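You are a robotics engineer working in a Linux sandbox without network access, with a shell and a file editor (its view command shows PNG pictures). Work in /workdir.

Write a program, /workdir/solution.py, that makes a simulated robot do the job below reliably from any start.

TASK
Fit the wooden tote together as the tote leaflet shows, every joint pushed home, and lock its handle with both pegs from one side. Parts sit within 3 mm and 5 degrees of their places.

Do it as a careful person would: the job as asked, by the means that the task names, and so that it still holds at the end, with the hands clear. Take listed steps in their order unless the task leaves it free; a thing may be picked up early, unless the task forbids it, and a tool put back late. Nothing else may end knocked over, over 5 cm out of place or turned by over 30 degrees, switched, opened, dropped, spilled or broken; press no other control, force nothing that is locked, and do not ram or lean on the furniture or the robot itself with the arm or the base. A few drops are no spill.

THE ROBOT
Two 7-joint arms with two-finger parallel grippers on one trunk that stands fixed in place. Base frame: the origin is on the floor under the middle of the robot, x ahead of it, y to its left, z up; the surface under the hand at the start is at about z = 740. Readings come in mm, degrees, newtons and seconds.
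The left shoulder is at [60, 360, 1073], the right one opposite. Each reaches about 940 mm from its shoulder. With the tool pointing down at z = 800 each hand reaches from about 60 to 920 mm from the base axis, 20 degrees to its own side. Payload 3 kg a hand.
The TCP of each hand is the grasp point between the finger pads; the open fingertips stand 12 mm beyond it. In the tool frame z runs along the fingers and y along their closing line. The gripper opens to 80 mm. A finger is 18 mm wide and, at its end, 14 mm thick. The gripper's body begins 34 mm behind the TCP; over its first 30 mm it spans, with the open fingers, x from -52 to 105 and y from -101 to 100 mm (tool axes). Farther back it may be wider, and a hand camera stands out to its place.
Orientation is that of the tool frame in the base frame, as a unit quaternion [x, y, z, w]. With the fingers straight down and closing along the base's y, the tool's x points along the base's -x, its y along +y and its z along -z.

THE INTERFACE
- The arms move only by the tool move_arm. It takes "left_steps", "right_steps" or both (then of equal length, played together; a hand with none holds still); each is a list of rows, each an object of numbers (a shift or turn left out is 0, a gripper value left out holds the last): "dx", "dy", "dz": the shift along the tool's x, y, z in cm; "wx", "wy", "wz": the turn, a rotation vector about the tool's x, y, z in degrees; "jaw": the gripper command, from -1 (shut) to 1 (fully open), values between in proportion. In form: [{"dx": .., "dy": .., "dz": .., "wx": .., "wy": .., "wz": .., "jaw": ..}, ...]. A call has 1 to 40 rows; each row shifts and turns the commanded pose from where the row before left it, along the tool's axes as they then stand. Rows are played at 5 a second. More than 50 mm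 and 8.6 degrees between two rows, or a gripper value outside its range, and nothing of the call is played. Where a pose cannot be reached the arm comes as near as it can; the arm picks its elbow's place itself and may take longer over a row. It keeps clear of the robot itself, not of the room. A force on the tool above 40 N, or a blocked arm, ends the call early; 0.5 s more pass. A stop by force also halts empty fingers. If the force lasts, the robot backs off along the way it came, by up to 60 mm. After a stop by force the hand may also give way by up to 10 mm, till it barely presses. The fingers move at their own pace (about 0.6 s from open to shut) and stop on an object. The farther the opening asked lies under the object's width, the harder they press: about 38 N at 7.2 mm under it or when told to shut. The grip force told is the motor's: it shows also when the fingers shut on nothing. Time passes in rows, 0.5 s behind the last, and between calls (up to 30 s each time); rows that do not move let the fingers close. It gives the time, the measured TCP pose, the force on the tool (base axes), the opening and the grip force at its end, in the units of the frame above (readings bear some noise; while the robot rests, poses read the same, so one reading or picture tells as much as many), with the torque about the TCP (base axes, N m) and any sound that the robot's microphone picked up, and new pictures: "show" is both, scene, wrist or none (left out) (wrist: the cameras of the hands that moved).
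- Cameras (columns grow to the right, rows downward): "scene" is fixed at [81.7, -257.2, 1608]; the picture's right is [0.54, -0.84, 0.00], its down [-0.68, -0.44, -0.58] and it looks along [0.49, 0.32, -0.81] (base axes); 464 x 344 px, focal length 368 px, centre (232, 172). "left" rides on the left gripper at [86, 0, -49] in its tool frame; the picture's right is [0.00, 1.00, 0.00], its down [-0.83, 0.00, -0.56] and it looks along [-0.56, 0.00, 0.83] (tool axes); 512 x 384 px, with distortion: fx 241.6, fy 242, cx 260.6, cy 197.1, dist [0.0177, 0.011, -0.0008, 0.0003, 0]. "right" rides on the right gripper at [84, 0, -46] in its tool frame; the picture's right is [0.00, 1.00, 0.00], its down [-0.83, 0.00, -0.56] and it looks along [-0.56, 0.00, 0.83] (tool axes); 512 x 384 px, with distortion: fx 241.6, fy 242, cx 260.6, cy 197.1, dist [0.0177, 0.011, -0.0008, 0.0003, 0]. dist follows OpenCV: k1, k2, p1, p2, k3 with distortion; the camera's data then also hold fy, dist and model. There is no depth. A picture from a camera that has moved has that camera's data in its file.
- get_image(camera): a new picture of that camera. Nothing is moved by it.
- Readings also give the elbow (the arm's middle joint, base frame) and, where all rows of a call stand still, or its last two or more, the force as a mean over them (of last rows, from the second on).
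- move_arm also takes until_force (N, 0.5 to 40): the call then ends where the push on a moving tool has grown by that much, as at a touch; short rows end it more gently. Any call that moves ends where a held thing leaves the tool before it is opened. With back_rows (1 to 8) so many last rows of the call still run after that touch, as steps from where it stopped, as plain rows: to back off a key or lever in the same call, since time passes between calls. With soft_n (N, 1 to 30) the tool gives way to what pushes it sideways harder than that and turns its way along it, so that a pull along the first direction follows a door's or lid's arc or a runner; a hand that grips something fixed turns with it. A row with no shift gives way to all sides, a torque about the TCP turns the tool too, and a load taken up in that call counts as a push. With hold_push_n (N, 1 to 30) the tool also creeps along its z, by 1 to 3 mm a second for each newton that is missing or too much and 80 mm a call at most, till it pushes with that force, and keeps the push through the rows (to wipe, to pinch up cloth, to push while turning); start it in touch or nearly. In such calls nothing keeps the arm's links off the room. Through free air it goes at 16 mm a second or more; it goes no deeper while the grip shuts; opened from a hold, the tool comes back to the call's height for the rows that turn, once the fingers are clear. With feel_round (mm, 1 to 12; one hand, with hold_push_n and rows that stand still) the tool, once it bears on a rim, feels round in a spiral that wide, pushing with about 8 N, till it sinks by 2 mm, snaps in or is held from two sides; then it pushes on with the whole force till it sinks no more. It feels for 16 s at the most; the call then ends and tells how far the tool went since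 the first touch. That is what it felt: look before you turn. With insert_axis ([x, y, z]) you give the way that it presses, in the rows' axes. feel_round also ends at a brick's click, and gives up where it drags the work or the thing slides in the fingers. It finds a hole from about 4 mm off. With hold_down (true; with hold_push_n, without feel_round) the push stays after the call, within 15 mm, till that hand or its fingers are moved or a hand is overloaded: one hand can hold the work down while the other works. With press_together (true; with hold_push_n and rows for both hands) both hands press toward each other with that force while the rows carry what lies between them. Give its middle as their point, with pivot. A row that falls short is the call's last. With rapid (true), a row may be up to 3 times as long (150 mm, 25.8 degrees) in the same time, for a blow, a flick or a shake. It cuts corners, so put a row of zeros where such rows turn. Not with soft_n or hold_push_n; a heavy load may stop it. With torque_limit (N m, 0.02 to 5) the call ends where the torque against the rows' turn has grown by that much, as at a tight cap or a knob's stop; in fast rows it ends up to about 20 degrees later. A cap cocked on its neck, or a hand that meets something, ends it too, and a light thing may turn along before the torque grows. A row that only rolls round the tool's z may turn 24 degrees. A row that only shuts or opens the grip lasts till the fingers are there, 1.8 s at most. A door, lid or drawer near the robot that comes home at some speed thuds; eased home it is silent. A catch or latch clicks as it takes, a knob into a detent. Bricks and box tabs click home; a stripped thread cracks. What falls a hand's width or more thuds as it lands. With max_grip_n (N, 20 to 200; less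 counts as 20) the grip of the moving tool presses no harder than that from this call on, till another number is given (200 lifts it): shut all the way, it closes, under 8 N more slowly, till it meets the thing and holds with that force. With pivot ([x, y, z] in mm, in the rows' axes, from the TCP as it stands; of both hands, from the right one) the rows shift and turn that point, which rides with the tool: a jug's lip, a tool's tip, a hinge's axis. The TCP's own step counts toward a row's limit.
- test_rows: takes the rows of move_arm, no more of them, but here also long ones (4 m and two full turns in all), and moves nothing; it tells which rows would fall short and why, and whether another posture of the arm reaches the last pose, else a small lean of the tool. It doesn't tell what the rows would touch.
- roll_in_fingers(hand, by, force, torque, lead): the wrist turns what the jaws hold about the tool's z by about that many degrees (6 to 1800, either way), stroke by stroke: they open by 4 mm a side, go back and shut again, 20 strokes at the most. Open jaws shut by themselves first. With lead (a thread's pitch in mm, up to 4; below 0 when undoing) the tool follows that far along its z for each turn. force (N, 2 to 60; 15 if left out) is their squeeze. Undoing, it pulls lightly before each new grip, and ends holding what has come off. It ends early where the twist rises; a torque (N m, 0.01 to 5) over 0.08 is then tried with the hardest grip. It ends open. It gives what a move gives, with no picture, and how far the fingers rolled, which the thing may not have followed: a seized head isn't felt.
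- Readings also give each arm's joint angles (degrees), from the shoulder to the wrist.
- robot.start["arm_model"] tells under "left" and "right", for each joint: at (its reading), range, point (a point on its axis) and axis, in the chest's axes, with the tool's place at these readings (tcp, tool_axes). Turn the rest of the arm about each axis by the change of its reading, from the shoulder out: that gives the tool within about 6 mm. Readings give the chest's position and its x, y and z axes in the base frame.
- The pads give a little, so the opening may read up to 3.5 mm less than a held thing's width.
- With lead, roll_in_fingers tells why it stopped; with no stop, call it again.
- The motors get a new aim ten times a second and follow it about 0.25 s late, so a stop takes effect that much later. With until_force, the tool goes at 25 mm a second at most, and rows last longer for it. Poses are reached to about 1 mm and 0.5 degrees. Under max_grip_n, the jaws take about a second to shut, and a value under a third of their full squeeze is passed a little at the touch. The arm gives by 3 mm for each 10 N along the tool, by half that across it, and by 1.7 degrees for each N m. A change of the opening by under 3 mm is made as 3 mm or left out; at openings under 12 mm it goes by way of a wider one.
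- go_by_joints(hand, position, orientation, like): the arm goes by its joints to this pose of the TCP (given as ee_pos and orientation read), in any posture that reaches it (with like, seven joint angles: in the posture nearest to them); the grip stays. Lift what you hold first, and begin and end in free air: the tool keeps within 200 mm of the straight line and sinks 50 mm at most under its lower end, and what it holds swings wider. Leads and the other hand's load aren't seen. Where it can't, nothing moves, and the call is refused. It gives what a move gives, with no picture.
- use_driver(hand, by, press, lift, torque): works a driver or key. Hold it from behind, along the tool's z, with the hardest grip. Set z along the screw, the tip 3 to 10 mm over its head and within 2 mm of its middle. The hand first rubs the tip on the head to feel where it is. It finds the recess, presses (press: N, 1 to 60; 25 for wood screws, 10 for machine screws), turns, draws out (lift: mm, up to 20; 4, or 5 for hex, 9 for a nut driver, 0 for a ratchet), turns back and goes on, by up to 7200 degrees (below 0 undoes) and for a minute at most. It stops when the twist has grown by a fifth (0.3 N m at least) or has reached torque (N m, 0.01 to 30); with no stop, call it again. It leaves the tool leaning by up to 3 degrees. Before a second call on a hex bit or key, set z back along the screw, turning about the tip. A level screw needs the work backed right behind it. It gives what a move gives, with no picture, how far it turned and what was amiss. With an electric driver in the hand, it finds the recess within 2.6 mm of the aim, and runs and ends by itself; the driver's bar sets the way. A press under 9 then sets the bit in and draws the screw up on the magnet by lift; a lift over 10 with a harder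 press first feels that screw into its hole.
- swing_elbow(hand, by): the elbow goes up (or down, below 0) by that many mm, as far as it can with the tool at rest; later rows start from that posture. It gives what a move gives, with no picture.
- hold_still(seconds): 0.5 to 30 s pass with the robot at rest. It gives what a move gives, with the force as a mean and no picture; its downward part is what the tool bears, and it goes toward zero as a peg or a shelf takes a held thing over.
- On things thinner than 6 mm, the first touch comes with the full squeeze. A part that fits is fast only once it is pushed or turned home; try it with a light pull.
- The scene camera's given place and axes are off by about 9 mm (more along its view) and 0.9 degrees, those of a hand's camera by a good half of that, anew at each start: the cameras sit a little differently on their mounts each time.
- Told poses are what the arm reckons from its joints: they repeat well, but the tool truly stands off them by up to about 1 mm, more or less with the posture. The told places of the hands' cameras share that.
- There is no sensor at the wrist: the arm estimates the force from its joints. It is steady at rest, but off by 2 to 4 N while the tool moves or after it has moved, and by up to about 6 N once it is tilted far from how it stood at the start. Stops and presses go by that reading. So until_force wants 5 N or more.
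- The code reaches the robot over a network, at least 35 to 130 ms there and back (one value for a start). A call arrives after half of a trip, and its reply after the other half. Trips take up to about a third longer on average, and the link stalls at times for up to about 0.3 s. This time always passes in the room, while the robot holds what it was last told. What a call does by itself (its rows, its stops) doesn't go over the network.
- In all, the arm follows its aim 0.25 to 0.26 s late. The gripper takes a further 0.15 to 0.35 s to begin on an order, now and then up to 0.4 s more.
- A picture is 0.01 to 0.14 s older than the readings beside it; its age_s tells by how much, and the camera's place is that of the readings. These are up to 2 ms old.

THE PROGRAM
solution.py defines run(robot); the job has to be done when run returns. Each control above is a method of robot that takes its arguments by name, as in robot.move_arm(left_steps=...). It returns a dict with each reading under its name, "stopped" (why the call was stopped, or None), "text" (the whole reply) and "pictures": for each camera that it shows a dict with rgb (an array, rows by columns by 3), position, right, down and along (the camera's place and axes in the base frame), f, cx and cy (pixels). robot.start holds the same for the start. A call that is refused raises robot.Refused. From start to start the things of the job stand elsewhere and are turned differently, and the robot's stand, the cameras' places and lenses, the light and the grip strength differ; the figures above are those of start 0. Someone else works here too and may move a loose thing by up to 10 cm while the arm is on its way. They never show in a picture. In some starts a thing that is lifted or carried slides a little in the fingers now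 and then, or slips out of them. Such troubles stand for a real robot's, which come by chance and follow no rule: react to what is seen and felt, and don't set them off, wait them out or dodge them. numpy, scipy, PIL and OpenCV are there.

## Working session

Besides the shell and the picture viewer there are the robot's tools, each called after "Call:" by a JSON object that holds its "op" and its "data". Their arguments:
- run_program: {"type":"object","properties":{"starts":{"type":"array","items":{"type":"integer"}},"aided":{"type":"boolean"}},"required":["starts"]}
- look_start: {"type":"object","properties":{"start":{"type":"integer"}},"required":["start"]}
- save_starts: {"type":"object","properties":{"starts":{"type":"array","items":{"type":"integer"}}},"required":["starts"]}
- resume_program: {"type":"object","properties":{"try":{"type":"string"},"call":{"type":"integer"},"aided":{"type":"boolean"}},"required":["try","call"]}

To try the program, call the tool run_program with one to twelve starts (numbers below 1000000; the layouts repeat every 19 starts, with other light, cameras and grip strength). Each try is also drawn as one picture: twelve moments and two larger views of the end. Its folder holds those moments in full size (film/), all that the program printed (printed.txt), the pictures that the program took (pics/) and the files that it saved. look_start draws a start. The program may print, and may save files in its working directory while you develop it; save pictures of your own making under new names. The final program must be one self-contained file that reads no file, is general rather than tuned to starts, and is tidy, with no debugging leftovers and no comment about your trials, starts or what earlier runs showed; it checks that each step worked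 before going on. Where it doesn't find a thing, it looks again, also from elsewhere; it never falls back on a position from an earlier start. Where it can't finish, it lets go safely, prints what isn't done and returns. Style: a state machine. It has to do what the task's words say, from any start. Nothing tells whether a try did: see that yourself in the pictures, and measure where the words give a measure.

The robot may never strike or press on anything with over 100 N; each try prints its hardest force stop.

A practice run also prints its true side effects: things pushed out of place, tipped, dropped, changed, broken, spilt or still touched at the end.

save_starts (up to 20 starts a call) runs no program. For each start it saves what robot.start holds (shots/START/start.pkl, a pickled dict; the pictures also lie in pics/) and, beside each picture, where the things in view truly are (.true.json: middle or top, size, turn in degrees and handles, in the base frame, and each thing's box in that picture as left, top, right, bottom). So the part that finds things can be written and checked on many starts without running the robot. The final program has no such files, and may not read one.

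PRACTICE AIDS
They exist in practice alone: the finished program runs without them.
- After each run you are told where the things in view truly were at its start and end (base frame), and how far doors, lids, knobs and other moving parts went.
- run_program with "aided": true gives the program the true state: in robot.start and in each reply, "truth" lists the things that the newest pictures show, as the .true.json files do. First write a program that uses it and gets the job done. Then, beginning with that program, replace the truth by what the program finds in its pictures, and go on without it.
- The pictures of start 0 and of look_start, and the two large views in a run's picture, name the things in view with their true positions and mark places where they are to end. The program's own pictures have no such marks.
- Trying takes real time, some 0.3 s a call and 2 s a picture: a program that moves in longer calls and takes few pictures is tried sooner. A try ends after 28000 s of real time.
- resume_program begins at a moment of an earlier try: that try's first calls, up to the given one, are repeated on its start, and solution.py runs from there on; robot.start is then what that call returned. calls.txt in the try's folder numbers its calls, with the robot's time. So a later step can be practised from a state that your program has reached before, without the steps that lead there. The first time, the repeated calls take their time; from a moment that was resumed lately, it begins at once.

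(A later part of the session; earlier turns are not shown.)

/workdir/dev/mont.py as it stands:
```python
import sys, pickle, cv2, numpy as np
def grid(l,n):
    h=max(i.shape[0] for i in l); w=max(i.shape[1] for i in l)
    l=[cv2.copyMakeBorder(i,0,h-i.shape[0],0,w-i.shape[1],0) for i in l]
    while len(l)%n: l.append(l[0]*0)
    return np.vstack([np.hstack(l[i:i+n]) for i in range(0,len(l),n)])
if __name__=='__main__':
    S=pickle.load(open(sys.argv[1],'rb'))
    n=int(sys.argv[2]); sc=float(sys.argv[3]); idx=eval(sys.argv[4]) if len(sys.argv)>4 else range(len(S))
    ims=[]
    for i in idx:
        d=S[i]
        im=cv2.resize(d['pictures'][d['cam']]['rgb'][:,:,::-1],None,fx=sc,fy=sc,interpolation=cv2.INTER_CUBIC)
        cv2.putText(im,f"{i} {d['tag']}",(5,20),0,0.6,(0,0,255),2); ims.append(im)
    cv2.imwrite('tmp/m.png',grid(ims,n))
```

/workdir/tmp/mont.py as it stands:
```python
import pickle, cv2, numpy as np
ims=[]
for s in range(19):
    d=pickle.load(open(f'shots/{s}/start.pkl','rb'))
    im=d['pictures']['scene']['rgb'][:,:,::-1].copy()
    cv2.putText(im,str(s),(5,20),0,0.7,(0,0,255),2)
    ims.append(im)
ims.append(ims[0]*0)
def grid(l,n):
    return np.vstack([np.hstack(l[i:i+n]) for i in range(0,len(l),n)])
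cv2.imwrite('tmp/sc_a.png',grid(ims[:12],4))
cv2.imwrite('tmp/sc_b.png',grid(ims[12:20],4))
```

```bash
cd /workdir; cat src/50_job*; cat dev/log.py dev/main.py dev/build.py dev/brief.py
```

```text
# ---------------------------------------------------------------- the job

SURVEY = {      # what each camera looks at first: target, distance, bearing, slope
    "left": [((690, 200, TABLE), 430, 0, 66), ((660, 500, TABLE), 430, 45, 60), ((660, 60, TABLE), 400, -65, 60)],
    "right": [((720, -80, TABLE), 430, 0, 66), ((640, 160, TABLE), 400, 70, 60), ((640, -160, TABLE), 400, -35, 64)],
}
PARKED = {"left": shift(260, 400, 1340) @ DOWN, "right": shift(360, -420, 1150) @ DOWN}
STIFFNESS = 2.1     # of the arm, N/mm
TALLEST = TABLE + 160
ON_TABLE = np.array([15, 15, 0.5, 0.1, 0.1, 8])
WIDE = (16, 14, 12, 9, 7, 5, 4, 3, 2.5, 2, 2)


IN_HAND = np.array([4, 1, 4, 1, 4, 1])
ON_STAND = np.array([5, 5, 1, 0.5, 0.5, 4])
NUDGED = np.array([5, 5, 1, 0.3, 0.3, 3])



ACROSS = [(0, 0), (0, 0.6), (0, -0.6), (0.4, 0), (0, 1.2), (0, -1.2), (1.2, 0), (-1.2, 0), (1.2, 0.6), (-1.2, -0.6),
          (1.2, -0.6), (-1.2, 0.6), (0, 1.8), (0, -1.8)]
ALONG = [(0, 0), (0.8, 0), (-0.8, 0), (0, 0.4), (0, -0.4), (1.6, 0), (-1.6, 0), (0.8, 0.4), (-0.8, -0.4), (2.4, 0), (-2.4, 0)]
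AROUND = [(0, 0), *[radius * np.array([np.sin(angle), np.cos(angle)]) for radius, count in ((0.9, 5), (1.8, 9))
                    for angle in np.arange(count) * 4 * np.pi / count]]
LAP = [(56, 6, ACROSS), (28, -6, ALONG)]    # first into the slots, a little to one end; then along them till the notches meet
STAGES = {      # where edges meet on the way in: distance from home, shift along the joint before it, offsets to try
    "end": [(17, 0, ACROSS)], "side": LAP, "divider": LAP, "lid": [(6, 0, AROUND)], "handle": [(30, 0, ACROSS)],
    "peg": [(63, 0, AROUND), (42, 0, AROUND), (24, 0, AROUND)],
}


class Job:
    """The state machine.  Each state is a method that returns the next state."""

    def __init__(self, robot):
        self.robot = robot
        self.arms = [Arm(robot, hand) for hand in HANDS]
        self.room = Room(540, 820)
        self.tote = []
        self.arm = self.part = self.grip = self.seat = None

    def run(self, state):
        troubles = 0
        while state:
            snapshot(self, state)
            try:
                state = state()
            except Trouble as trouble:
                log("Trouble:", trouble)
                troubles += 1
                state = self.align if "not go in" in str(trouble) and troubles < 4 else None

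    # ------------------------------------------------------------ moving about

    def outline(self, arm, tool):
        """Points on the hand and its load with the tool at that pose."""
        points = hand_shape(round(arm.gap)).points
        if arm.load:
            points = np.vstack([points, apply(arm.load.pose, arm.load.shape.points)])
        return apply(tool, points)

    def raised(self, arm, tool, joints, least):
        """A pose above the given one from which the arm can swing over everything, drawn in by least or more, and its joints."""
        rise = max(0, TALLEST + 45 - self.outline(arm, tool)[:, 2].min())
        inward = unit((arm.chain.points[0] - tool[:3, 3]) * (1, 1, 0))
        for pull in range(least, 200, 15):
            pose = shift(*(pull * inward + rise * Z)) @ tool
            found = arm.chain.solve(pose, joints, joints[2])
            if found is not None and found[3] > 45:
                return pose, found
        raise Trouble("no room to lift the hand")

    def swing_room(self, arm, first, last):
        """Least distance of the hand and its load from the wall and the leaflets on a way by the joints."""
        return min(self.room.free(self.outline(arm, arm.chain.forward(joints)[0])) for joints in np.linspace(first, last, 12))

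    def travel(self, arm, target, joints):
        """Lift the hand, swing it over to above the target and lower it there."""
        here = arm.aim
        for pull in (0, 60, 120):
            (start, first), (over, last) = self.raised(arm, here, arm.joints, pull), self.raised(arm, target, joints, pull)
            if self.swing_room(arm, first, last) < 12 and pull < 120:
                continue
            if apart(start, arm.aim)[0] > 10 and not arm.path([shift(z=start[2, 3] - arm.aim[2, 3]) @ arm.aim, start][-1 - bool(pull):], 30):
                raise Trouble("the hand was stopped as it rose")
            if arm.swing(over, last):
                break
        else:
            raise Trouble("the arm did not get over")
        if not arm.path([shift(z=over[2, 3] - target[2, 3]) @ target, target][-1 - bool(pull):], 30):
            raise Trouble("the hand was stopped as it came down")

    def go(self, arm, target):
        _, joints = self.room.posture(arm, [target])
        if joints is None:
            raise Trouble("out of reach")
        self.travel(arm, target, joints)

    def park(self, arm):
        if apart(arm.aim, PARKED[arm.hand])[0] > 20:
            self.go(arm, PARKED[arm.hand])

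    def other(self, arm):
        return self.arms[1 - self.arms.index(arm)]

    # ------------------------------------------------------------ finding the things

    def survey(self):
        views = [arm.view(self.robot.start) for arm in self.arms]
        for arm in self.arms:
            self.park(self.other(arm))
            for sight in SURVEY[arm.hand]:
                self.go(arm, gaze(arm, *sight))
                views.append(arm.look())
        bodies = []
        for name, group in kit().items():
            plan = Plan(views)
            _, place = plan.spot(group, 1)[0]
            bodies.append(Body([Thing(thing.kind, place @ thing.pose) for thing in group], ON_TABLE, place @ shift(z=TABLE)))
            fit(views, bodies[-1:], self.room.things, WIDE if name == "floor" else COARSE, self.arms if name == "floor" else ())
            self.room.things += bodies[-1].things
        fit(views, bodies, (), COARSE, self.arms)
        log("survey", [round(b.match, 2) for b in bodies], [untwist(inv(a.told_mount) @ a.mount)[:3] for a in self.arms])
        self.room.wall, self.room.leaflet = plan.wall(), plan.leaflet()
        log("wall", self.room.wall, self.room.leaflet)
        self.tote = bodies[0].things[:]
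        return self.choose

    def loose(self, kind):
        return [thing for thing in self.room.things if thing.kind == kind and thing not in self.tote]

    def choose(self):
        kind = next((kind for kind in ORDER if self.loose(kind)), None)
        if kind is None:
            return self.finish
        floor = self.tote[0].pose
        taken = [inv(floor) @ thing.pose for thing in self.tote if thing.kind == kind]
        seats = [seat for seat in SEATS[kind] if all(apart(seat, pose)[0] > 65 for pose in taken)]
        if kind == "peg" and taken:
            seats = [seat for seat in seats if apart(seat, taken[0])[1] < 20 or seat[1, 3] * taken[0][1, 3] > 0]
        parts = self.loose(kind)
        moves = {(p, s): plan_move(self.room, self.arms, part, floor @ seat) for p, part in enumerate(parts) for s, seat in enumerate(seats)}
        best = None
        for order in itertools.permutations(range(len(seats)), len(parts)):
            if kind == "peg" and len({seats[s][1, 3] for s in order}) > 1:
                continue
            costs = [moves[p, s][0] if moves[p, s] else 100 for p, s in enumerate(order)]
            p = int(np.argmin(costs))
            if best is None or sum(costs) < best[0]:
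                best = sum(costs), parts[p], moves[p, order[p]]
        _, self.part, move = best
        if move is None:
            raise Trouble(f"no way to bring the {kind}")
        cost, self.arm, self.grip, seat = move
        self.seat = inv(floor) @ seat
        log("choose", kind, self.arm.hand, round(cost, 1), self.grip.name)
        return self.fetch

    # ------------------------------------------------------------ taking a part

    def fetch(self):
        arm, part, grip = self.arm, self.part, self.grip
        self.park(self.other(arm))
        arm.jaws(grip.opening)
        _, joints = self.room.posture(arm, [shift(z=up) @ part.pose @ grip.onset for up in (0, 90)])
        self.travel(arm, shift(z=90) @ part.pose @ grip.onset, joints)
        views = []
        for up in (90, 35):
            if views:
                arm.line(shift(z=up) @ part.pose @ grip.onset)
            views.append(arm.look())
            body = Body([part], ON_STAND)
            fit(views, [body], self.room.things, COARSE)
            log("  see", part.kind, views[-1].id, told(body), check(part))
            if body.match < 0.6:
                raise Trouble(f"the {part.kind} is not where it was")
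        if not arm.line(part.pose @ grip.onset, 10, until_force=12):
            raise Trouble(f"the fingers met something at the {part.kind}")
        arm.jaws(0)
        log("  gap", arm.gap, arm.force)
        if abs(arm.gap - grip.width) > 3:
            raise Trouble(f"the fingers missed the {part.kind}")
        part.pose, part.holder, arm.load = inv(grip.tool), arm, part
        if not (arm.line(shift(z=40) @ arm.aim, 10) and arm.line(shift(z=50) @ arm.aim)):
            raise Trouble(f"the {part.kind} stuck as it was lifted")
        self.in_hand(arm, arm.look())
        return self.bring

    def in_hand(self, arm, view):
        part = arm.load
        body = Body([part], IN_HAND, np.eye(4))
        fit([view], [body], self.room.things, COARSE)
        log("  in hand", view.id, told(body), arm.gap)
        if arm.gap < self.grip.width - 4:
            raise Trouble(f"the {part.kind} slipped out")

    # ------------------------------------------------------------ fitting a part

    def sight(self, views):
        views.append(self.arm.look())
        self.in_hand(self.arm, views[-1])
        tote = Body(self.tote, NUDGED)
        fit(views, [tote], self.room.things, COARSE if len(views) == 1 else FINE)
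        log("  tote", told(tote), check(self.tote[0]))
        if tote.match < 0.6:
            raise Trouble("the tote is not where it was")

    def tool_for(self, distance, up=0):
        """The tool's pose with the held part that far short of its seat."""
        return shift(z=up) @ short_of(self.part.kind, self.tote[0].pose @ self.seat, distance) @ inv(self.part.pose)

    def overlook(self):
        """A pose above the seat from which the camera looks down on the nearer joint."""
        kind = self.part.kind
        tool = self.tool_for(TRAVEL[kind] + (10 if kind == "peg" else 5), 50)
        return shift(*unit(tool[:3, 0] * (1, 1, 0)) * (40 if kind in ("side", "handle") else 0)) @ tool

    def bring(self):
        travel = TRAVEL[self.part.kind]
        _, joints = self.room.posture(self.arm, [self.tool_for(0), self.tool_for(travel, 40)])
        self.travel(self.arm, self.overlook(), joints)
        return self.align

    def align(self):
        arm, hover = self.arm, TRAVEL[self.part.kind] + (6 if self.part.kind == "peg" else 12)
        views = []
        if apart(arm.aim, self.overlook())[0] > 5:
            arm.path([self.tool_for(hover, 43), self.overlook()])
        self.sight(views)
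        arm.path([self.tool_for(hover, 43), shift(z=2) @ self.tool_for(hover) @ turn(Z, 1.3)], 15)
        arm.line(self.tool_for(hover))
        for _ in range(2):
            self.sight(views)
            miss = untwist(inv(arm.pose) @ self.tool_for(hover))
            log("  askew", miss * [1, 1, 1, 57, 57, 57])
            if np.degrees(np.linalg.norm(miss[3:])) < 0.3:
                break
            arm.settle(arm.aim @ twist(miss))
        return self.insert

    def joint_axes(self):
        """Columns: along the joint, across it, and out of it."""
        axes = (self.tote[0].pose @ self.seat)[:3, :3]
        return axes @ np.array([Y, Z, -X]).T if self.part.kind == "peg" else axes

    def tip(self):
        """How far the leading end of the held part stands from home, in the joint's axes."""
        lead = np.array(LEADS[self.part.kind])
        return (apply(self.arm.pose @ self.part.pose, lead) - apply(self.tote[0].pose @ self.seat, lead)) @ self.joint_axes()

    def insert(self):
        arm, kind, axes = self.arm, self.part.kind, self.joint_axes()
        for distance in (6, 3):
            arm.line(shift(*axes @ ((0, 0, TRAVEL[kind] + distance) - self.tip() + BIAS.get(kind, 0))) @ arm.aim, 8)
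        home, idle = shift(*axes[:, 2] * -self.tip()[2]) @ arm.aim, arm.rest()
        log("    from", self.tip()); torque0 = arm.torque

        def advance(*stops, **options):
            """Aim the tip at these places in turn.  True if it got to the last one freely."""
            arm.path([shift(*axes @ stop) @ home for stop in stops], 5, rest=2, **options)
            lag = self.tip()[2] - stops[-1][2] + (arm.force - idle) @ axes[:, 2] / STIFFNESS
            log("    ", np.array(stops[-1]), self.tip(), ((arm.force - idle) @ axes).round(1), (arm.torque - torque0) @ axes, round(lag, 1))
            return not arm.stopped and lag < 2.3

        aside = np.zeros(2)
        for catch, along, taps in STAGES[kind]:
            stops = [(*aside, catch + 4)] if catch < TRAVEL[kind] else []
            for aside in aside + (along, 0) + np.array(taps):
                if advance(*stops, (*aside, catch + 2), (*aside, catch - 3.7)) and (catch < 10 or advance((*aside, catch - 9))):
                    break
                stops = [(*aside, catch + 3)]
            else:
                arm.line(shift(*axes[:, 2] * (TRAVEL[kind] + 10)) @ home, 8)
                raise Trouble(f"the {kind} did not go in")
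        if kind == "peg":
            arm.look()
        if not advance((*aside, max(self.grip.short, 2))):
            log("    NOT FREE")
        if not self.grip.short:
            advance((*aside, -8 if kind != "peg" else -2))
            if self.tip()[2] > 2:
                raise Trouble(f"the {kind} did not go home")
            advance((*aside, 0))
        return self.release

    def release(self):
        arm, part = self.arm, self.part
        arm.jaws(self.grip.width + 8)
        part.pose, part.holder, arm.load = self.tote[0].pose @ self.seat, None, None
        self.tote.append(part)
        arm.line(shift(z=70) @ arm.aim, 15)
        view, body, rest = arm.look(), Body([part], np.array([2, 2, 5, 2, 2, 2])), Body(self.tote[:-1], NUDGED)
        fit([view], [body, rest], self.room.things, COARSE)
        log("  seated", view.id, told(body), told(rest), check(part))
        part.pose = self.tote[0].pose @ self.seat
        return self.choose

    def finish(self):
        for arm in self.arms:
            self.park(arm)
# ---- dev instrumentation
import pickle as _pk, time as _tm, traceback as _tb, base64 as _b64
_LOG=open('log.txt','w'); _VIEWS=[]; _T0=_tm.time(); _N=[0]; _TRUE={}; _SNAP={}; BIAS={}; _NOW=[0]
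np.set_printoptions(precision=2,suppress=True,linewidth=220)
def log(*a): print(*a,file=_LOG,flush=True)
def show(T): return f"{T[:3,3].round(2)} yaw {heading(T):.2f} tilt {np.degrees(T[2,:2]).round(2)}"
def told(b): return f"m {b.match:.2f}/{b.count} {(untwist(inv(b.first)@b.frame)*[1,1,1,57,57,57]).round(1)}"
_NAMES={'peg':'locking peg','long stand':'long board stand','short stand':'short board stand','peg rest':'peg rest'}
def check(t):
    P=t.pose if t.holder is None else t.holder.pose@t.pose
    c=apply(P,t.shape.bounds.mean(0)); L=[np.array(x['centre']) for x in _TRUE.get('now',[]) if x['name']==_NAMES.get(t.kind,'tote '+t.kind)]
    return 'true-est '+str(min((p-c for p in L),key=np.linalg.norm).round(1)) if L else ''
_view0=Arm.view
def _view(self,reply):
    v=_view0(self,reply)
    v.id=len(_VIEWS); p=dict(reply['pictures'][self.hand]); p['rgb']=cv2.imencode('.png',p['rgb'])[1]
    tr=reply.get('truth'); _TRUE['now']=tr if isinstance(tr,list) else sum((x if isinstance(x,list) else x.get('things',[]) for x in tr.values()),[]) if tr else []
    _VIEWS.append(dict(hand=self.hand,picture=p,tool=v.tool,gap=self.gap,told=self.told_mount,mount=getattr(self,'mount',self.told_mount).copy(),joints=self.joints,truth=_TRUE['now'],t=reply.get('time_s'),
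        things=[(t.kind,t.place(v)) for t in _JOB[0].room.things] if _JOB else []))
    return v
Arm.view=_view; _JOB=[]
def dump(): _pk.dump(_VIEWS,open('views.pkl','wb')); _pk.dump(_SNAP,open('snap.pkl','wb'))
_read0=Arm.read
def _read(self,reply):
    _read0(self,reply); _NOW[0]=reply['time_s']; self.torque=np.array(reply[self.hand+'_ft_torque'])
    t=reply.get('text','')
    for l in t.split('\n'):
        if 'click' in l or 'thud' in l or 'sound' in l: log('    SOUND',l[:200])
    if reply.get('stopped'): log('    STOP',self.hand,reply['stopped'][:150])
Arm.read=_read
def snapshot(J,state):
    _JOB[:]=[J]; T=J.room.things
    log(f'== {state.__name__} t={_NOW[0]} real={_tm.time()-_T0:.0f}')
    ix=lambda t: T.index(t) if t in T else None
    _SNAP[_NOW[0]]=dict(state=state.__name__,wall=(J.room.wall,J.room.leaflet),tote=[ix(t) for t in J.tote],part=ix(J.part),seat=J.seat,
        grip=J.grip and dict(vars(J.grip)),arm=J.arm and J.arms.index(J.arm),
        things=[(t.kind,t.pose,t.holder and J.arms.index(t.holder)) for t in T],
        arms=[dict(aim=a.aim,mount=a.mount,told_mount=a.told_mount,chain=dict(vars(a.chain)),load=ix(a.load)) for a in J.arms])
def restore(robot,blob):
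    S=_pk.loads(_b64.b64decode(blob)); J=Job.__new__(Job); J.robot=robot; J.arms=[]
    for h,d in zip(HANDS,S['arms']):
        a=Arm.__new__(Arm); a.robot,a.hand,a.side=robot,h,1 if h=='left' else -1; a.read(robot.start); vars(a).update(d)
        a.chain=Chain.__new__(Chain); vars(a.chain).update(d['chain']); J.arms.append(a)
    A=J.arms; Job.__init__(J,robot,A) if Job.__init__.__code__.co_argcount>2 else None
    J.room=Room(*S['wall']); T=J.room.things=[Thing(k,p,None if h is None else A[h]) for k,p,h in S['things']]
    g=lambda i: None if i is None else T[i]
    for a in A: a.load=g(a.load)
    J.tote=[T[i] for i in S['tote']]; J.part=g(S['part']); J.seat=S['seat']; J.arm=None if S['arm'] is None else A[S['arm']]; J.grip=None
    if S['grip']: J.grip=Grip.__new__(Grip); vars(J.grip).update(S['grip'])
    _JOB[:]=[J]
    return J,getattr(J,S['state'])
def run(robot):
    try:
        if BLOB: J,st=restore(robot,BLOB)
        else: J=Job(robot); st=J.survey
        if 'experiment' in globals(): experiment(J,st)
        else: J.run(st)
    except Exception: log(_tb.format_exc())
    log('END',_NOW[0]); dump()
"""build.py [extra.py] [run time]"""
import sys,glob,pickle,base64,os
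os.chdir('/workdir'); a=sys.argv[1:]
s=''.join(open(f).read() for f in sorted(glob.glob('src/*.py')))+open('dev/log.py').read()
if a and a[0].endswith('.py'): s+=open(a.pop(0)).read()
blob=None
if a:
    S=pickle.load(open(f'runs/{a[0]}/snap.pkl','rb')); t=min(S,key=lambda t:abs(t-float(a[1]))); blob=base64.b64encode(pickle.dumps(S[t])).decode()
    print(S[t]['state'],t,min((l.split() for l in open(f'runs/{a[0]}/calls.txt')),key=lambda l:abs(float(l[1])-t)))
open('solution.py','w').write(s+f'BLOB={blob!r}\n'+open('dev/main.py').read()); compile(open('solution.py').read(),'s','exec')
import sys,re,glob
for d in sorted(glob.glob(f'/workdir/runs/{sys.argv[1]}*')):
    print('#',d.split('/')[-1]); pat=sys.argv[2] if len(sys.argv)>2 else 'choose |Trouble|Error|STOP|SOUND|END|NOT'
    for l in open(d+'/log.txt'):
        if re.search(pat,l) and not l.startswith('== choose'): print(l.rstrip()[:170])
```

```bash
cd /workdir; for s in 0 2 4 7 10; do echo "#### $s"; awk '/choose handle/{f=1} f' runs/019_start$s/log.txt | cut -c1-190 | head -40; done
```

```text
#### 0
choose handle right 1.8 ((0, 0, 7), 180, 20, -10, 0)
== fetch t=400.3 real=414
  see handle 54 m 0.94/162 [-0.2  0.5  0.9  0.1 -0.3  0. ] true-est [ 0.2  0.7 -0.8]
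  see handle 55 m 0.97/264 [ 0.   0.   1.7  0.  -0.7 -0. ] true-est [ 0.3  0.7 -2.4]
  gap 25.8 [ 1.5 -0.3  3.1]
  in hand 56 m 0.97/66 [-0.   0.3  1.1 -0.4 -1.6  0.1] 25.8
== bring t=423.6 real=440
== align t=428.4 real=449
  in hand 57 m 0.92/64 [-0.1  0.1 -0.1  0.   0.5 -0. ] 25.8
  tote m 0.87/255 [-0.4 -0.  -0.5  0.1  0.  -0.2] true-est [-0.6  0.6 -0. ]
  in hand 58 m 0.91/64 [-0.   0.  -0.1  0.1  0.1 -0. ] 25.8
  tote m 0.84/626 [ 0.2  0.   0.4 -0.1  0.1  0.1] true-est [-0.5  0.6 -0.4]
  askew [ 0.55  0.25  0.61 -0.44  0.24 -0.07]
  in hand 59 m 0.92/61 [-0.   0.   0.1 -0.  -0.   0. ] 25.8
  tote m 0.84/991 [ 0.  0. -0. -0.  0.  0.] true-est [-0.5  0.6 -0.4]
  askew [-0.14 -0.41 -0.65 -0.09 -0.36  0.05]
== insert t=437.6 real=465
    from [-0.05 -0.72 33.44]
     [ 0.   0.  26.3] [ 0.51 -0.78 27.64] [-0.3 -0.5  4.9] [ 0.04 -0.44 -0.14] 3.7
     [ 0.   0.6 26.3] [ 0.08  0.29 27.34] [ 0.1 -0.3  4.8] [ 0.1  -0.43  0.01] 3.3
     [ 0.  -0.6 26.3] [ 0.76 -0.65 26.94] [-0.6  0.   4.9] [ 0.16 -0.47  0.  ] 3.0
     [ 0.4  0.  26.3] [ 1.1  -0.42 27.14] [-0.6  1.1  5.2] [-0.09 -0.23 -0.08] 3.3
     [ 0.   1.2 26.3] [ 0.55  0.54 26.94] [-0.1 -2.   5.4] [ 0.11 -0.46  0.1 ] 3.2
     [ 0.  -1.2 26.3] [ 0.89 -1.49 26.94] [0.4 0.9 5.8] [ 0.03 -0.28 -0.13] 3.4
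     [ 1.2  0.  26.3] [ 2.37 -0.42 26.84] [ 0.  -0.2  5.7] [-0.1  -0.29 -0.05] 3.3
     [-1.2  0.  26.3] [-0.26 -0.43 26.64] [0.6 0.9 5.8] [-0.1  -0.18 -0.03] 3.1
     [ 1.2  0.6 26.3] [ 2.52  0.01 26.74] [ 0.3 -1.7  6. ] [ 0.12 -0.18  0.07] 3.3
     [-1.2 -0.6 26.3] [ 0.22 -1.   26.34] [-1.  -1.6  5.6] [ 0.26 -0.34  0.01] 2.7
     [ 1.2 -0.6 26.3] [ 2.97 -1.28 26.24] [ 0.1 -1.1  6. ] [ 0.07 -0.39 -0.15] 2.8
     [-1.2  0.6 26.3] [ 0.37  0.2  26.24] [-0.6 -1.7  6. ] [ 0.15 -0.38 -0.05] 2.8
     [ 0.   1.8 26.3] [ 1.39  1.   26.14] [-0.2 -1.7  6. ] [ 0.22 -0.35  0.3 ] 2.7
     [ 0.  -1.8 26.3] [ 1.7  -1.81 26.14] [-1.   0.2  4.9] [ 0.16 -0.46  0.03] 2.2
     [ 0.  -1.8 21. ] [ 1.57 -1.54 20.74] [-0.8  0.1  6. ] [ 0.05 -0.46 -0.02] 2.6
Trouble: the handle did not go in
== align t=470.4 real=541
  in hand 60 m 0.88/58 [ 0.3  0.   0.4 -0.   6.9 -0.2] 25.8
  tote m 0.87/233 [ 0.2  0.4 -0.3  0.1 -0.  -0.1] true-est [-0.4  1.1 -0.1]
  in hand 61 m 0.93/55 [ 0.  -0.   0.2  0.   0.2  0. ] 25.8
  tote m 0.84/619 [-0.2 -0.2  0.2 -0.1  0.   0.1] true-est [-0.5  0.8 -0.3]
  askew [-1.02  0.96 -1.74 -0.11 -0.16 -0.06]
#### 2
choose handle left 1.8 ((0, 0, 7), 180, 0, 0, 0)
== fetch t=425.4 real=460
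  see handle 57 m 0.78/130 [ 0.5  0.2  1.8  0.  -0.3  0. ] true-est [-0.  -0.  -0.9]
  see handle 58 m 0.92/253 [-0.1 -0.3  1.  -0.  -0.3  0. ] true-est [-0.3  0.1 -1.8]
  gap 25.9 [-0.8 -0.3  4.2]
  in hand 59 m 0.88/57 [ 0.3  0.1  3.  -0.  -0.5 -0.3] 25.9
== bring t=444.1 real=479
== align t=450.1 real=487
  in hand 60 m 0.79/59 [-0.  -0.   0.   0.   0.8  0.3] 25.9
  tote m 0.00/0 [ 0.  0.  0. -0. -0.  0.] true-est [ 0.3 -0.1  0. ]
Trouble: the tote is not where it was
END 451.1
#### 4
choose handle right 6.4 ((-35, 0, 7), 0, -20, 14, 10)
== fetch t=415.0 real=448
  see handle 57 m 0.79/200 [-0.9  1.1  1.4 -0.4  0.1 -0. ] true-est [ 1.1  1.3 -0.3]
  see handle 58 m 0.71/411 [ 0.8 -0.2 -0.7 -0.5  0.   0.1] true-est [0.9 0.5 0.3]
  gap 25.9 [ 0.2 -0.7  0.1]
  in hand 59 m 0.69/32 [ 1.9 -0.1 -1.6  0.2  0.1 -0.1] 25.9
== bring t=440.0 real=471
== align t=443.8 real=477
  in hand 60 m 0.59/31 [-2.4  0.5  0.7 -0.1  0.  -0. ] 25.9
  tote m 0.00/0 [ 0.  0.  0.  0. -0. -0.] true-est [ 0.9  0.4 -0.3]
Trouble: the tote is not where it was
END 444.8
#### 7
choose handle right 3.4 ((0, 0, 7), 0, 0, 6, 10)
== fetch t=383.8 real=409
  see handle 55 m 0.83/186 [ 0.8  0.4  0.4 -1.1  0.3  0. ] true-est [-0.5  0.7  0.5]
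  see handle 56 m 0.87/371 [ 0.   0.3  1.1  0.   0.4 -0.1] true-est [-0.1  0.6 -0.6]
  gap 25.8 [ 0.5 -0.2  2.2]
  in hand 57 m 1.00/54 [ 0.5 -0.3  0.4 -0.  -0.5 -0.1] 25.8
== bring t=405.0 real=433
== align t=408.8 real=439
  in hand 58 m 1.00/54 [ 1.  -0.1  0.1 -0.   0.1  0.1] 25.8
  tote m 0.90/189 [ 0.3  0.7 -0.1  0.4  0.1  0.2] true-est [-0.8 -0.2  0.3]
  in hand 59 m 1.00/54 [ 0.8 -0.   0.  -0.   0.2  0. ] 25.8
  tote m 0.88/380 [ 0.2  0.4  0.3  0.3  0.2 -0.2] true-est [-1.3 -0.3 -0. ]
  askew [ 0.03  0.13 -0.71  0.77 -0.77  0.14]
  in hand 60 m 1.00/54 [0.6 0.  0.  0.  0.  0. ] 25.8
  tote m 0.87/575 [-0.1  0.2  0.3  0.2  0.1 -0.1] true-est [-1.5 -0.5 -0.3]
  askew [ 0.01  0.6  -0.36  0.33  0.01 -0.04]
== insert t=417.6 real=455
    from [-0.57  0.11 32.36]
     [ 0.   0.  26.3] [-0.37 -0.8  26.81] [-0.6 -0.1  0.8] [-0.06 -0.09  0.06] 0.9
     [ 0.  0. 21.] [-0.43 -0.94 24.29] [-1.   1.1  4.7] [-0.25 -0.45  0.11] 5.5
     [ 0.   0.6 26.3] [-0.59 -0.1  26.44] [ 0.3  0.6 -0.2] [-0.27  0.18  0.19] 0.0
     [ 0.   0.6 21. ] [-0.31 -0.39 24.6 ] [-0.4  0.3  6.3] [-0.07 -0.32  0.15] 6.6
     [ 0.  -0.6 26.3] [-0.73 -1.13 26.42] [-0.  -0.1 -1. ] [-0.19  0.07 -0.14] -0.4
     [ 0.  -0.6 21. ] [ 0.26 -1.35 24.49] [-1.   1.7  4.9] [-0.22 -0.5  -0.02] 5.8
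     [ 0.4  0.  26.3] [-0.65 -0.39 27.25] [ 0.8 -0.6  0.2] [-0.27  0.24  0.07] 1.0
     [ 0.4  0.  21. ] [ 0.35 -0.4  24.2 ] [0.1 0.2 5.1] [-0.29 -0.23  0.05] 5.6
     [ 0.   1.2 26.3] [-0.65  0.38 26.76] [ 1.3 -1.2  0.2] [-0.25  0.14  0.06] 0.5
     [ 0.   1.2 21. ] [ 0.13  0.55 25.12] [ 0.1 -1.5  5.7] [ 0.05 -0.29  0.06] 6.8
     [ 0.  -1.2 26.3] [-0.51 -1.54 27.53] [-0.4  0.8 -0.6] [-0.27  0.04 -0.04] 0.9
     [ 0.  -1.2 21. ] [ 0.55 -1.7  24.68] [-1.1  1.9  4.7] [-0.3  -0.38 -0.01] 5.9
     [ 1.2  0.  26.3] [ 0.7  -0.55 27.14] [ 1.1 -1.1 -0.6] [-0.23  0.22 -0.06] 0.5
     [ 1.2  0.  21. ] [ 0.93 -0.74 24.6 ] [ 0.  -0.6  3.6] [-0.09 -0.17  0.04] 5.3
     [-1.2  0.  26.3] [-1.44 -0.7  27.65] [-0.1 -0.6 -0.1] [-0.09  0.09  0.  ] 1.3
     [-1.2  0.  21. ] [-1.38 -0.48 23.92] [-0.5 -0.7  4.4] [-0.16 -0.26 -0.04] 5.0
     [ 1.2  0.6 26.3] [ 0.59 -0.08 28.24] [ 0.5 -0.1 -0.7] [-0.28  0.19  0.05] 1.6
     [ 1.2  0.6 21. ] [ 0.72 -0.28 24.82] [ 0.2 -0.5  4.4] [-0.01 -0.16  0.1 ] 5.9
     [-1.2 -0.6 26.3] [-1.97 -0.92 28.35] [-0.   0.9  0.4] [-0.31  0.15 -0.15] 2.2
     [-1.2 -0.6 21. ] [-1.95 -0.95 23.04] [-0.1  0.9  0.6] [-0.32  0.13 -0.06] 2.3
     [ 1.2 -0.6 26.3] [ 0.17 -0.77 27.94] [-0.1 -0.8  0.2] [-0.17 -0.02 -0.07] 1.7
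     [ 1.2 -0.6 21. ] [ 0.75 -0.6  24.7 ] [-0.8 -0.5  4.6] [-0.12 -0.32  0.04] 5.9
#### 10
choose handle left 0.0 ((0, 0, 7), 180, 0, 0, 0)
== fetch t=410.9 real=461
  see handle 55 m 0.96/126 [-0.2  0.6  1.4  0.  -0.6 -0. ] true-est [-0.1 -0.9 -0.9]
  see handle 56 m 0.95/245 [-0.  -0.1  0.4  0.  -0.2  0. ] true-est [-0.1 -0.9 -1.3]
  gap 25.8 [-1.   0.5  0.2]
  in hand 57 m 1.00/50 [-0.4 -0.   2.4  0.  -1.2 -0.2] 25.8
== bring t=428.9 real=480
== align t=434.1 real=487
  in hand 58 m 0.80/50 [-0.1 -0.  -0.2  0.   0.6 -0.2] 25.8
  tote m 0.00/0 [ 0.  0.  0.  0. -0.  0.] true-est [-0.  -0.6  0.1]
Trouble: the tote is not where it was
END 435.1
```

```bash
cd /workdir; for s in 9 11; do echo "#### $s"; tail -12 runs/019_start$s/log.txt | cut -c1-190; done; echo "#### 6";  awk '/choose handle/{f=1} f' runs/019_start6/log.txt | cut -c1-190 | head -30; cat dev/lib.py dev/t7.py dev/t5.py dev/t8.py
```

```text
#### 9
     [0. 0. 0.] [-0.17  1.14  0.  ] [-1.9 -0.2  0.8] [ 0.06 -0.19 -0.18] 0.4
== release t=76.7 real=85
  seated 14 m 0.81/317 [-0.4 -0.5 -0.6  1.  -0.   0.1] m 0.95/281 [-0.3  0.3 -1.3  0.  -0.6  0.1] true-est [0.4 0.2 0.5]
== choose t=81.0 real=88
choose end left 0.2 ((0, 0, 113), -90, -15, 0, 0)
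== fetch t=81.0 real=89
  see end 15 m 0.85/327 [-0.  -0.5 -0.5 -0.   0.1 -0.1] true-est [-0.2  0.2  0.2]
  see end 16 m 0.86/655 [ 0.   0.1 -0.   0.   0.   0. ] true-est [-0.2  0.1  0.2]
  gap 59.8 [ 0.5 -0.3  0.1]
    STOP left stopped in row 4 (left hand): the held thing left the tool; the commanded pose is now the measured one
Trouble: the end stuck as it was lifted
END 95.0
#### 11
     [0.8 0.  0. ] [ 0.68 -0.15  0.97] [ 1.   0.9 -1.5] [-0.11  0.13 -0.1 ] 0.3
== release t=219.2 real=219
  seated 32 m 0.97/148 [ 0.6  0.2  0.1  0.5  0.3 -0.1] m 0.87/448 [-0.5  0.5  0.6 -0.   0.2 -0.2] true-est [0.  0.9 0.2]
== choose t=223.3 real=221
choose divider left 7.9 ((26, 0, 49), 0, 45, 0, 0)
== fetch t=223.3 real=222
  see divider 33 m 1.00/114 [ 0.2  0.4  0.   0.4  0.1 -0.4] true-est [-0.1 -0.2  0.1]
  see divider 34 m 0.99/304 [-0.1  0.5  0.   0.8  0.1  0.1] true-est [-0.  -0.4  0. ]
  gap 11.7 [-0.3 -2.1  0.3]
    STOP left stopped in row 1 (left hand): the held thing left the tool; the commanded pose is now the measured one
Trouble: the divider stuck as it was lifted
END 245.3
#### 6
choose handle right 3.5 ((0, 0, 7), 0, 0, 6, 10)
== fetch t=471.4 real=561
  see handle 61 m 0.97/178 [-2.   0.4  3.7 -0.2 -0.2 -0.1] true-est [ 0.4  1.1 -2.7]
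  see handle 62 m 0.89/333 [-1.4  0.1  0.6 -0.4 -0.1  0.1] true-est [ 0.5  2.5 -3.3]
  gap 25.9 [-0.5  0.9  0.7]
  in hand 63 m 0.95/38 [ 0.2 -0.5  1.  -0.   0.2  0.1] 25.9
== bring t=494.2 real=588
    SOUND heard: thud
    STOP right stopped in row 4 (right hand): the held thing left the tool; the commanded pose is now the measured one
Trouble: the hand was stopped as it rose
END 495.7
import glob, pickle, sys, time
exec(''.join(open(f).read() for f in sorted(glob.glob('/workdir/src/*.py'))))
from mont import grid
np.set_printoptions(precision=2,suppress=True,linewidth=200)
_A=np.radians(34.23)
M0=np.eye(4); M0[:3,:3]=np.array([[0,1,0],[-np.cos(_A),0,-np.sin(_A)],[-np.sin(_A),0,np.cos(_A)]]).T; M0[:3,3]=86,0,-49.3
class FakeArm:
    def __init__(s,name): s.name=name; s.mount=M0.copy(); s.told_mount=M0.copy(); s.pose=np.eye(4)
def oldviews(path,arms):
    out=[]
    for d in pickle.load(open(path,'rb')):
        if 'tcp' not in d: out.append(None); continue
        p=d['pictures'][d['cam']]; u,_,vt=np.linalg.svd(np.array([p['right'],p['down'],p['along']]).T)
        T=np.eye(4); T[:3,:3]=u@vt@M0[:3,:3].T; T[:3,3]=d['tcp'][0]
        gap=d['last'][d['cam']+'_finger_gap'] if 'last' in d else 80
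        v=View(arms[d['cam']],p,T,gap); v.d=d; out.append(v)
    return out
def draw(view,things,k=2,others=None,label=None):
    im=cv2.resize(view.rgb[:,:,::-1],None,fx=k,fy=k,interpolation=cv2.INTER_CUBIC)
    tones=view.tones()
    for t in things:
        P,W=visible_edges(view,t,list(things)+list(others or []))
        if not len(P): continue
        T=t.place(view); uv=view.project(apply(T,P))[0]; al=view.project(apply(T,P+W))[0]-uv
        off,c=find_edges(tones,uv,unit(al)[:,::-1]*(-1,1),2)
        for p,o,cc in zip(uv,off,c):
            col=(0,255,0) if abs(o)<0.6 and cc>3 else ((255,255,0) if cc<=3 else (255,0,255))
            cv2.circle(im,tuple((((p+.5)*k-.5)*16).astype(int)),14 if k>1 else 8,col,-1,cv2.LINE_AA,4)
    if label: cv2.putText(im,label,(5,18),0,0.55,(0,0,255),2)
    return im
def rect(v,T,w,h,k=6,plane='xz',gain=1.0):
    from v0 import ticks
    a,b=np.meshgrid(np.arange(-w*k,w*k+1)/k,np.arange(h[1]*k,h[0]*k-1,-1)/k)
    P=np.zeros((a.size,3)); P[:,'xyz'.index(plane[0])]=a.ravel(); P[:,'xyz'.index(plane[1])]=b.ravel()
    uv=v.pixels(apply(inv(v.camera)@T,P)).reshape(*a.shape,2).astype(np.float32)
    return ticks(cv2.remap(v.rgb[:,:,::-1].copy(),uv[...,0],uv[...,1],cv2.INTER_CUBIC),w,h,k,gain)
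def at(x,y,z,yaw): return shift(x,y,z)@turn(Z,yaw)
def show(T): return f"{T[:3,3].round(2)} yaw {heading(T):.2f} tilt {np.degrees(T[2,:2]).round(2)}"

def load(path):
    D=pickle.load(open(path+'/views.pkl','rb')); arms={}; V=[]
    for d in D:
        if d['hand'] not in arms:
            a=arms[d['hand']]=FakeArm(d['hand']); a.hand=d['hand']; a.told_mount=d['told']; a.mount=d['told'].copy()
        if d['picture']['rgb'].ndim<3: d['picture']['rgb']=cv2.imdecode(d['picture']['rgb'],1)
        v=View(arms[d['hand']],d['picture'],d['tool'],d['gap']); v.d=d; V.append(v)
    return V,arms
def sheet(V,n=4,k=1.0,path='/workdir/tmp/m.png'):
    ims=[]
    for i,v in enumerate(V):
        im=cv2.resize(v.rgb[:,:,::-1],None,fx=k,fy=k,interpolation=cv2.INTER_AREA if k<1 else cv2.INTER_CUBIC); cv2.putText(im,str(i),(5,18),0,.6,(0,0,255),2); ims.append(im)
    cv2.imwrite(path,grid(ims,n))
def ortho(V,z=740,xs=(250,1200),ys=(-600,950),res=2.5):
    gx,gy=np.meshgrid(np.arange(xs[1],xs[0],-res),np.arange(ys[1],ys[0],-res),indexing='ij')
    P=np.c_[gx.ravel(),gy.ravel(),np.full(gx.size,z)]
    out=np.zeros((gx.size,3),np.uint8); best=np.full(gx.size,-1.)
    for v in V:
        uv,ok=v.project(P); q=unit(v.camera[:3,3]-P)[:,2]*ok
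        m=ok&(q>best); best[m]=q[m]; i=uv[m].round().astype(int); out[m]=v.rgb[i[:,1],i[:,0],::-1]
    im=out.reshape(*gx.shape,3).copy()
    for x in range(300,1200,100): cv2.putText(im,str(x),(0,int((xs[1]-x)/res)+4),0,.35,(0,255,255),1); cv2.line(im,(28,int((xs[1]-x)/res)),(im.shape[1],int((xs[1]-x)/res)),(0,160,160),1) if x%200==0 else 0
    for y in range(-400,1000,200): cv2.putText(im,str(y),(int((ys[1]-y)/res)-10,im.shape[0]-4),0,.35,(0,255,255),1); cv2.line(im,(int((ys[1]-y)/res),0),(int((ys[1]-y)/res),im.shape[0]-15),(0,160,160),1)
    return im
import json
def truth(s):
    out={}
    for f in glob.glob(f'/workdir/shots/{s%19}/pics/*.true.json'):
        for t in json.load(open(f))['things']: out[(t['name'],tuple(t['centre']))]=t
    return list(out.values())
def true_scene(s):
    """Room built from the saved truth and survey fits."""
    T=truth(s); th=[]; g=lambda n:[t for t in T if t['name']==n]
    for n,k,z in (('tote floor','floor',758),('tote end','end',760),('tote side','side',760),('tote divider','divider',760),('tote lid','lid',746),('tote handle','handle',755)):
        for t in g(n): th.append(Thing(k,at(*t['centre'][:2],z,t['yaw']+(90 if k=='lid' else 0))))
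    for t in g('locking peg'): th.append(Thing('peg',at(*t['centre'][:2],760,t['yaw']-90)@shift(-24)))
    of=lambda k:[t for t in th if t.kind==k]
    d=max(of('divider'),key=lambda t:t.pose[1,3]); th.append(Thing('long stand',d.pose@shift(0,27,-20)))
    d=of('side'); T0=d[0].pose.copy(); T0[:3,3]=(d[0].pose[:3,3]+d[1].pose[:3,3])/2; th.append(Thing('short stand',T0@shift(z=-20)))
    d=of('peg'); T0=d[0].pose.copy(); T0[:3,3]=(d[0].pose[:3,3]+d[1].pose[:3,3])/2; th.append(Thing('peg rest',T0@shift(27,0,-20)))
    w=max((t['centre'] for t in g('wing nut')),key=lambda c:c[1])
    r=Room(w[1]+1030,w[0]+288); r.things=th; return r
def fake_arms():
    st=pickle.load(open('/workdir/shots/0/start.pkl','rb')); A=[]
    for h in HANDS:
        a=FakeArm(h); a.hand=h; a.chain=Chain(st,h); A.append(a)
    return A
from lib import *
def pic(run,i,k=2):
    V,A=load('/workdir/runs/'+run); v=V[i]; v.arm.mount=v.d['mount']; T=[Thing(k_,p) for k_,p in v.d['things']]
    return draw(v,T,k,label=f'{run} {i}')
if __name__=='__main__': cv2.imwrite('../tmp/m.png',grid([pic(a.split(':')[0],int(a.split(':')[1]),float(sys.argv[2])) for a in sys.argv[3:]],int(sys.argv[1])))
from lib import *
A=fake_arms()
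for s in range(19):
    r=true_scene(s)
    t0=time.time(); floor=r.things[0]; line=f'{s:2d}'
    for k in ORDER:
        parts=[t for t in r.things if t.kind==k]; seats=[floor.pose@x for x in SEATS[k]]
        groups=[seats[:2],seats[2:]] if k=='peg' else [seats]
        opts=[]
        for g in groups:
            for perm in itertools.permutations(g):
                ms=[plan_move(r,A,p,x) for p,x in zip(parts,perm)]; opts.append((sum(m[0] if m else 100 for m in ms),ms,perm))
        _,ms,perm=min(opts,key=lambda o:o[0])
        for p,m,x in zip(parts,ms,perm):
            if not m: line+=f' | {k} NONE'; p.pose=x; continue
            c,arm,grip,seat=m; n=grip.name; p.pose=seat
            line+=f' | {k[0]}{arm.hand[0].upper()} {c:.1f} {n[0][0]:.0f},{n[2]}'+(f',{n[3]},{n[4]}' if k=='handle' else '')
    print(line,f'{time.time()-t0:.0f}s')
from lib import *
A=fake_arms()
def prep(s,upto):
    r=true_scene(s); floor=r.things[0]
    for k in ORDER[:ORDER.index(upto)]:
        for p,x in zip([t for t in r.things if t.kind==k],SEATS[k]): p.pose=floor.pose@x
    return r,floor
if __name__=='__main__':
  for s,k in ((3,'divider'),(13,'divider'),(16,'divider'),(15,'lid'),(15,'side'),(14,'handle'),(1,'peg'),(14,'peg'),(17,'peg')):
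    r,floor=prep(s,k); print(s,k,'floor',show(floor.pose),r.wall,r.leaflet)
    for p in [t for t in r.things if t.kind==k]:
        print('  part',show(p.pose))
        G=GRIPS[k]; rooms=[r.hand_room(p.pose@g.onset,g.opening,[p]) for g in G]
        for i in np.argsort(rooms)[::-1][:6 if k=='divider' else 2]:
            g=G[i]; print('     ',g.name,round(rooms[i],1),[round(r.posture(a,[shift(z=u)@p.pose@g.onset for u in (0,90)])[0],1) for a in A],
                 [[round(r.posture(a,[shift(z=u)@floor.pose@x@turn(Z,f)@g.tool for u in (0,90)])[0],1) for a in A] for x in SEATS[k][:2] for f in (0,180)])
```

```bash
cd /workdir; ls runs/019_start9 runs/019_start9/film runs/019_start6/film; cat runs/019_start9/printed.txt | tail -20; tail -5 runs/019_start9/calls.txt;  tail -5 runs/019_start11/calls.txt; tail -5 runs/019_start6/calls.txt; grep -h -c "left the tool" runs/*/log.txt | tr '\n' ' '; grep "left the tool" runs/*/log.txt | cut -c1-120
```

```text
runs/019_start6/film:
00_0s.png
01_24s.png
02_51s.png
03_80s.png
04_103s.png
05_129s.png
06_163s.png
07_203s.png
08_255s.png
09_334s.png
10_412s.png
11_496s.png

runs/019_start9:
calls.txt
film
film.png
log.txt
pics
printed.txt
snap.pkl
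solution.py
views.pkl

runs/019_start9/film:
00_0s.png
01_12s.png
02_17s.png
03_29s.png
04_39s.png
05_50s.png
06_55s.png
07_66s.png
08_71s.png
09_83s.png
10_89s.png
11_95s.png
62 88.7 s move_arm
63 89.7 s move_arm
64 91.7 s move_arm
65 93.6 s move_arm
66 95.0 s move_arm
164 239.6 s move_arm
165 241.6 s move_arm
166 243.4 s move_arm
167 244.8 s move_arm
168 245.3 s move_arm
335 490.8 s move_arm
336 492.2 s move_arm
337 493.2 s move_arm
338 494.2 s move_arm
339 495.7 s move_arm
0 0 0 0 0 0 0 0 0 0 0 0 0 0 0 0 0 0 0 0 0 0 0 0 0 0 0 0 0 0 0 0 0 1 0 0 1 0 1 runs/019_start11/log.txt:    STOP left stopped in row 1 (left hand): the held thing left the tool; the commanded pose is
runs/019_start6/log.txt:    STOP right stopped in row 4 (right hand): the held thing left the tool; the commanded pose i
runs/019_start9/log.txt:    STOP left stopped in row 4 (left hand): the held thing left the tool; the commanded pose is 
```

View /workdir/runs/019_start6/film.png

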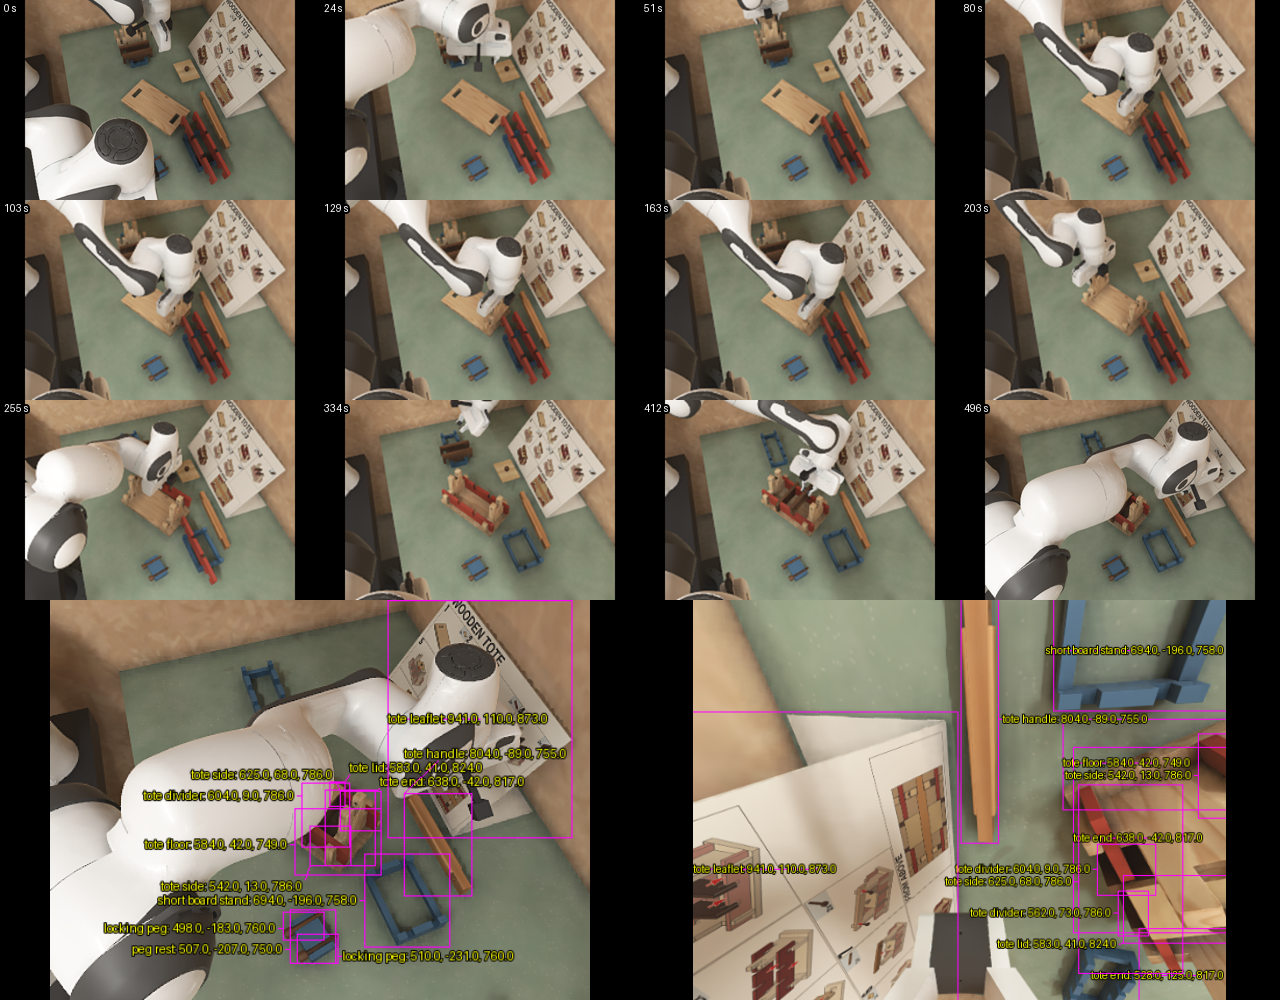

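View /workdir/runs/019_start9/film/11_95s.png

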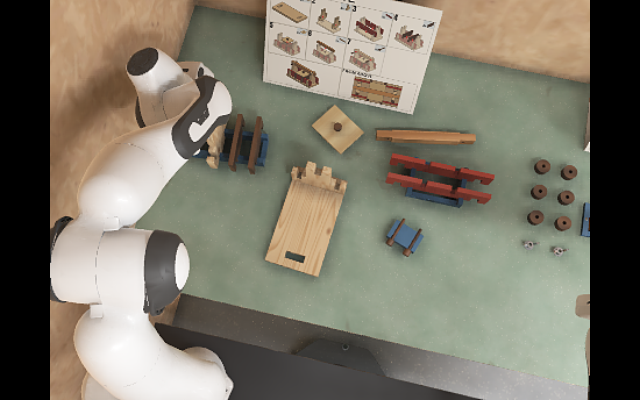

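```bash
cd /workdir/dev; python t7.py 2 1.3 019_start2:60 019_start10:58 019_start0:58 019_start7:59
```

```text
(no output)
```

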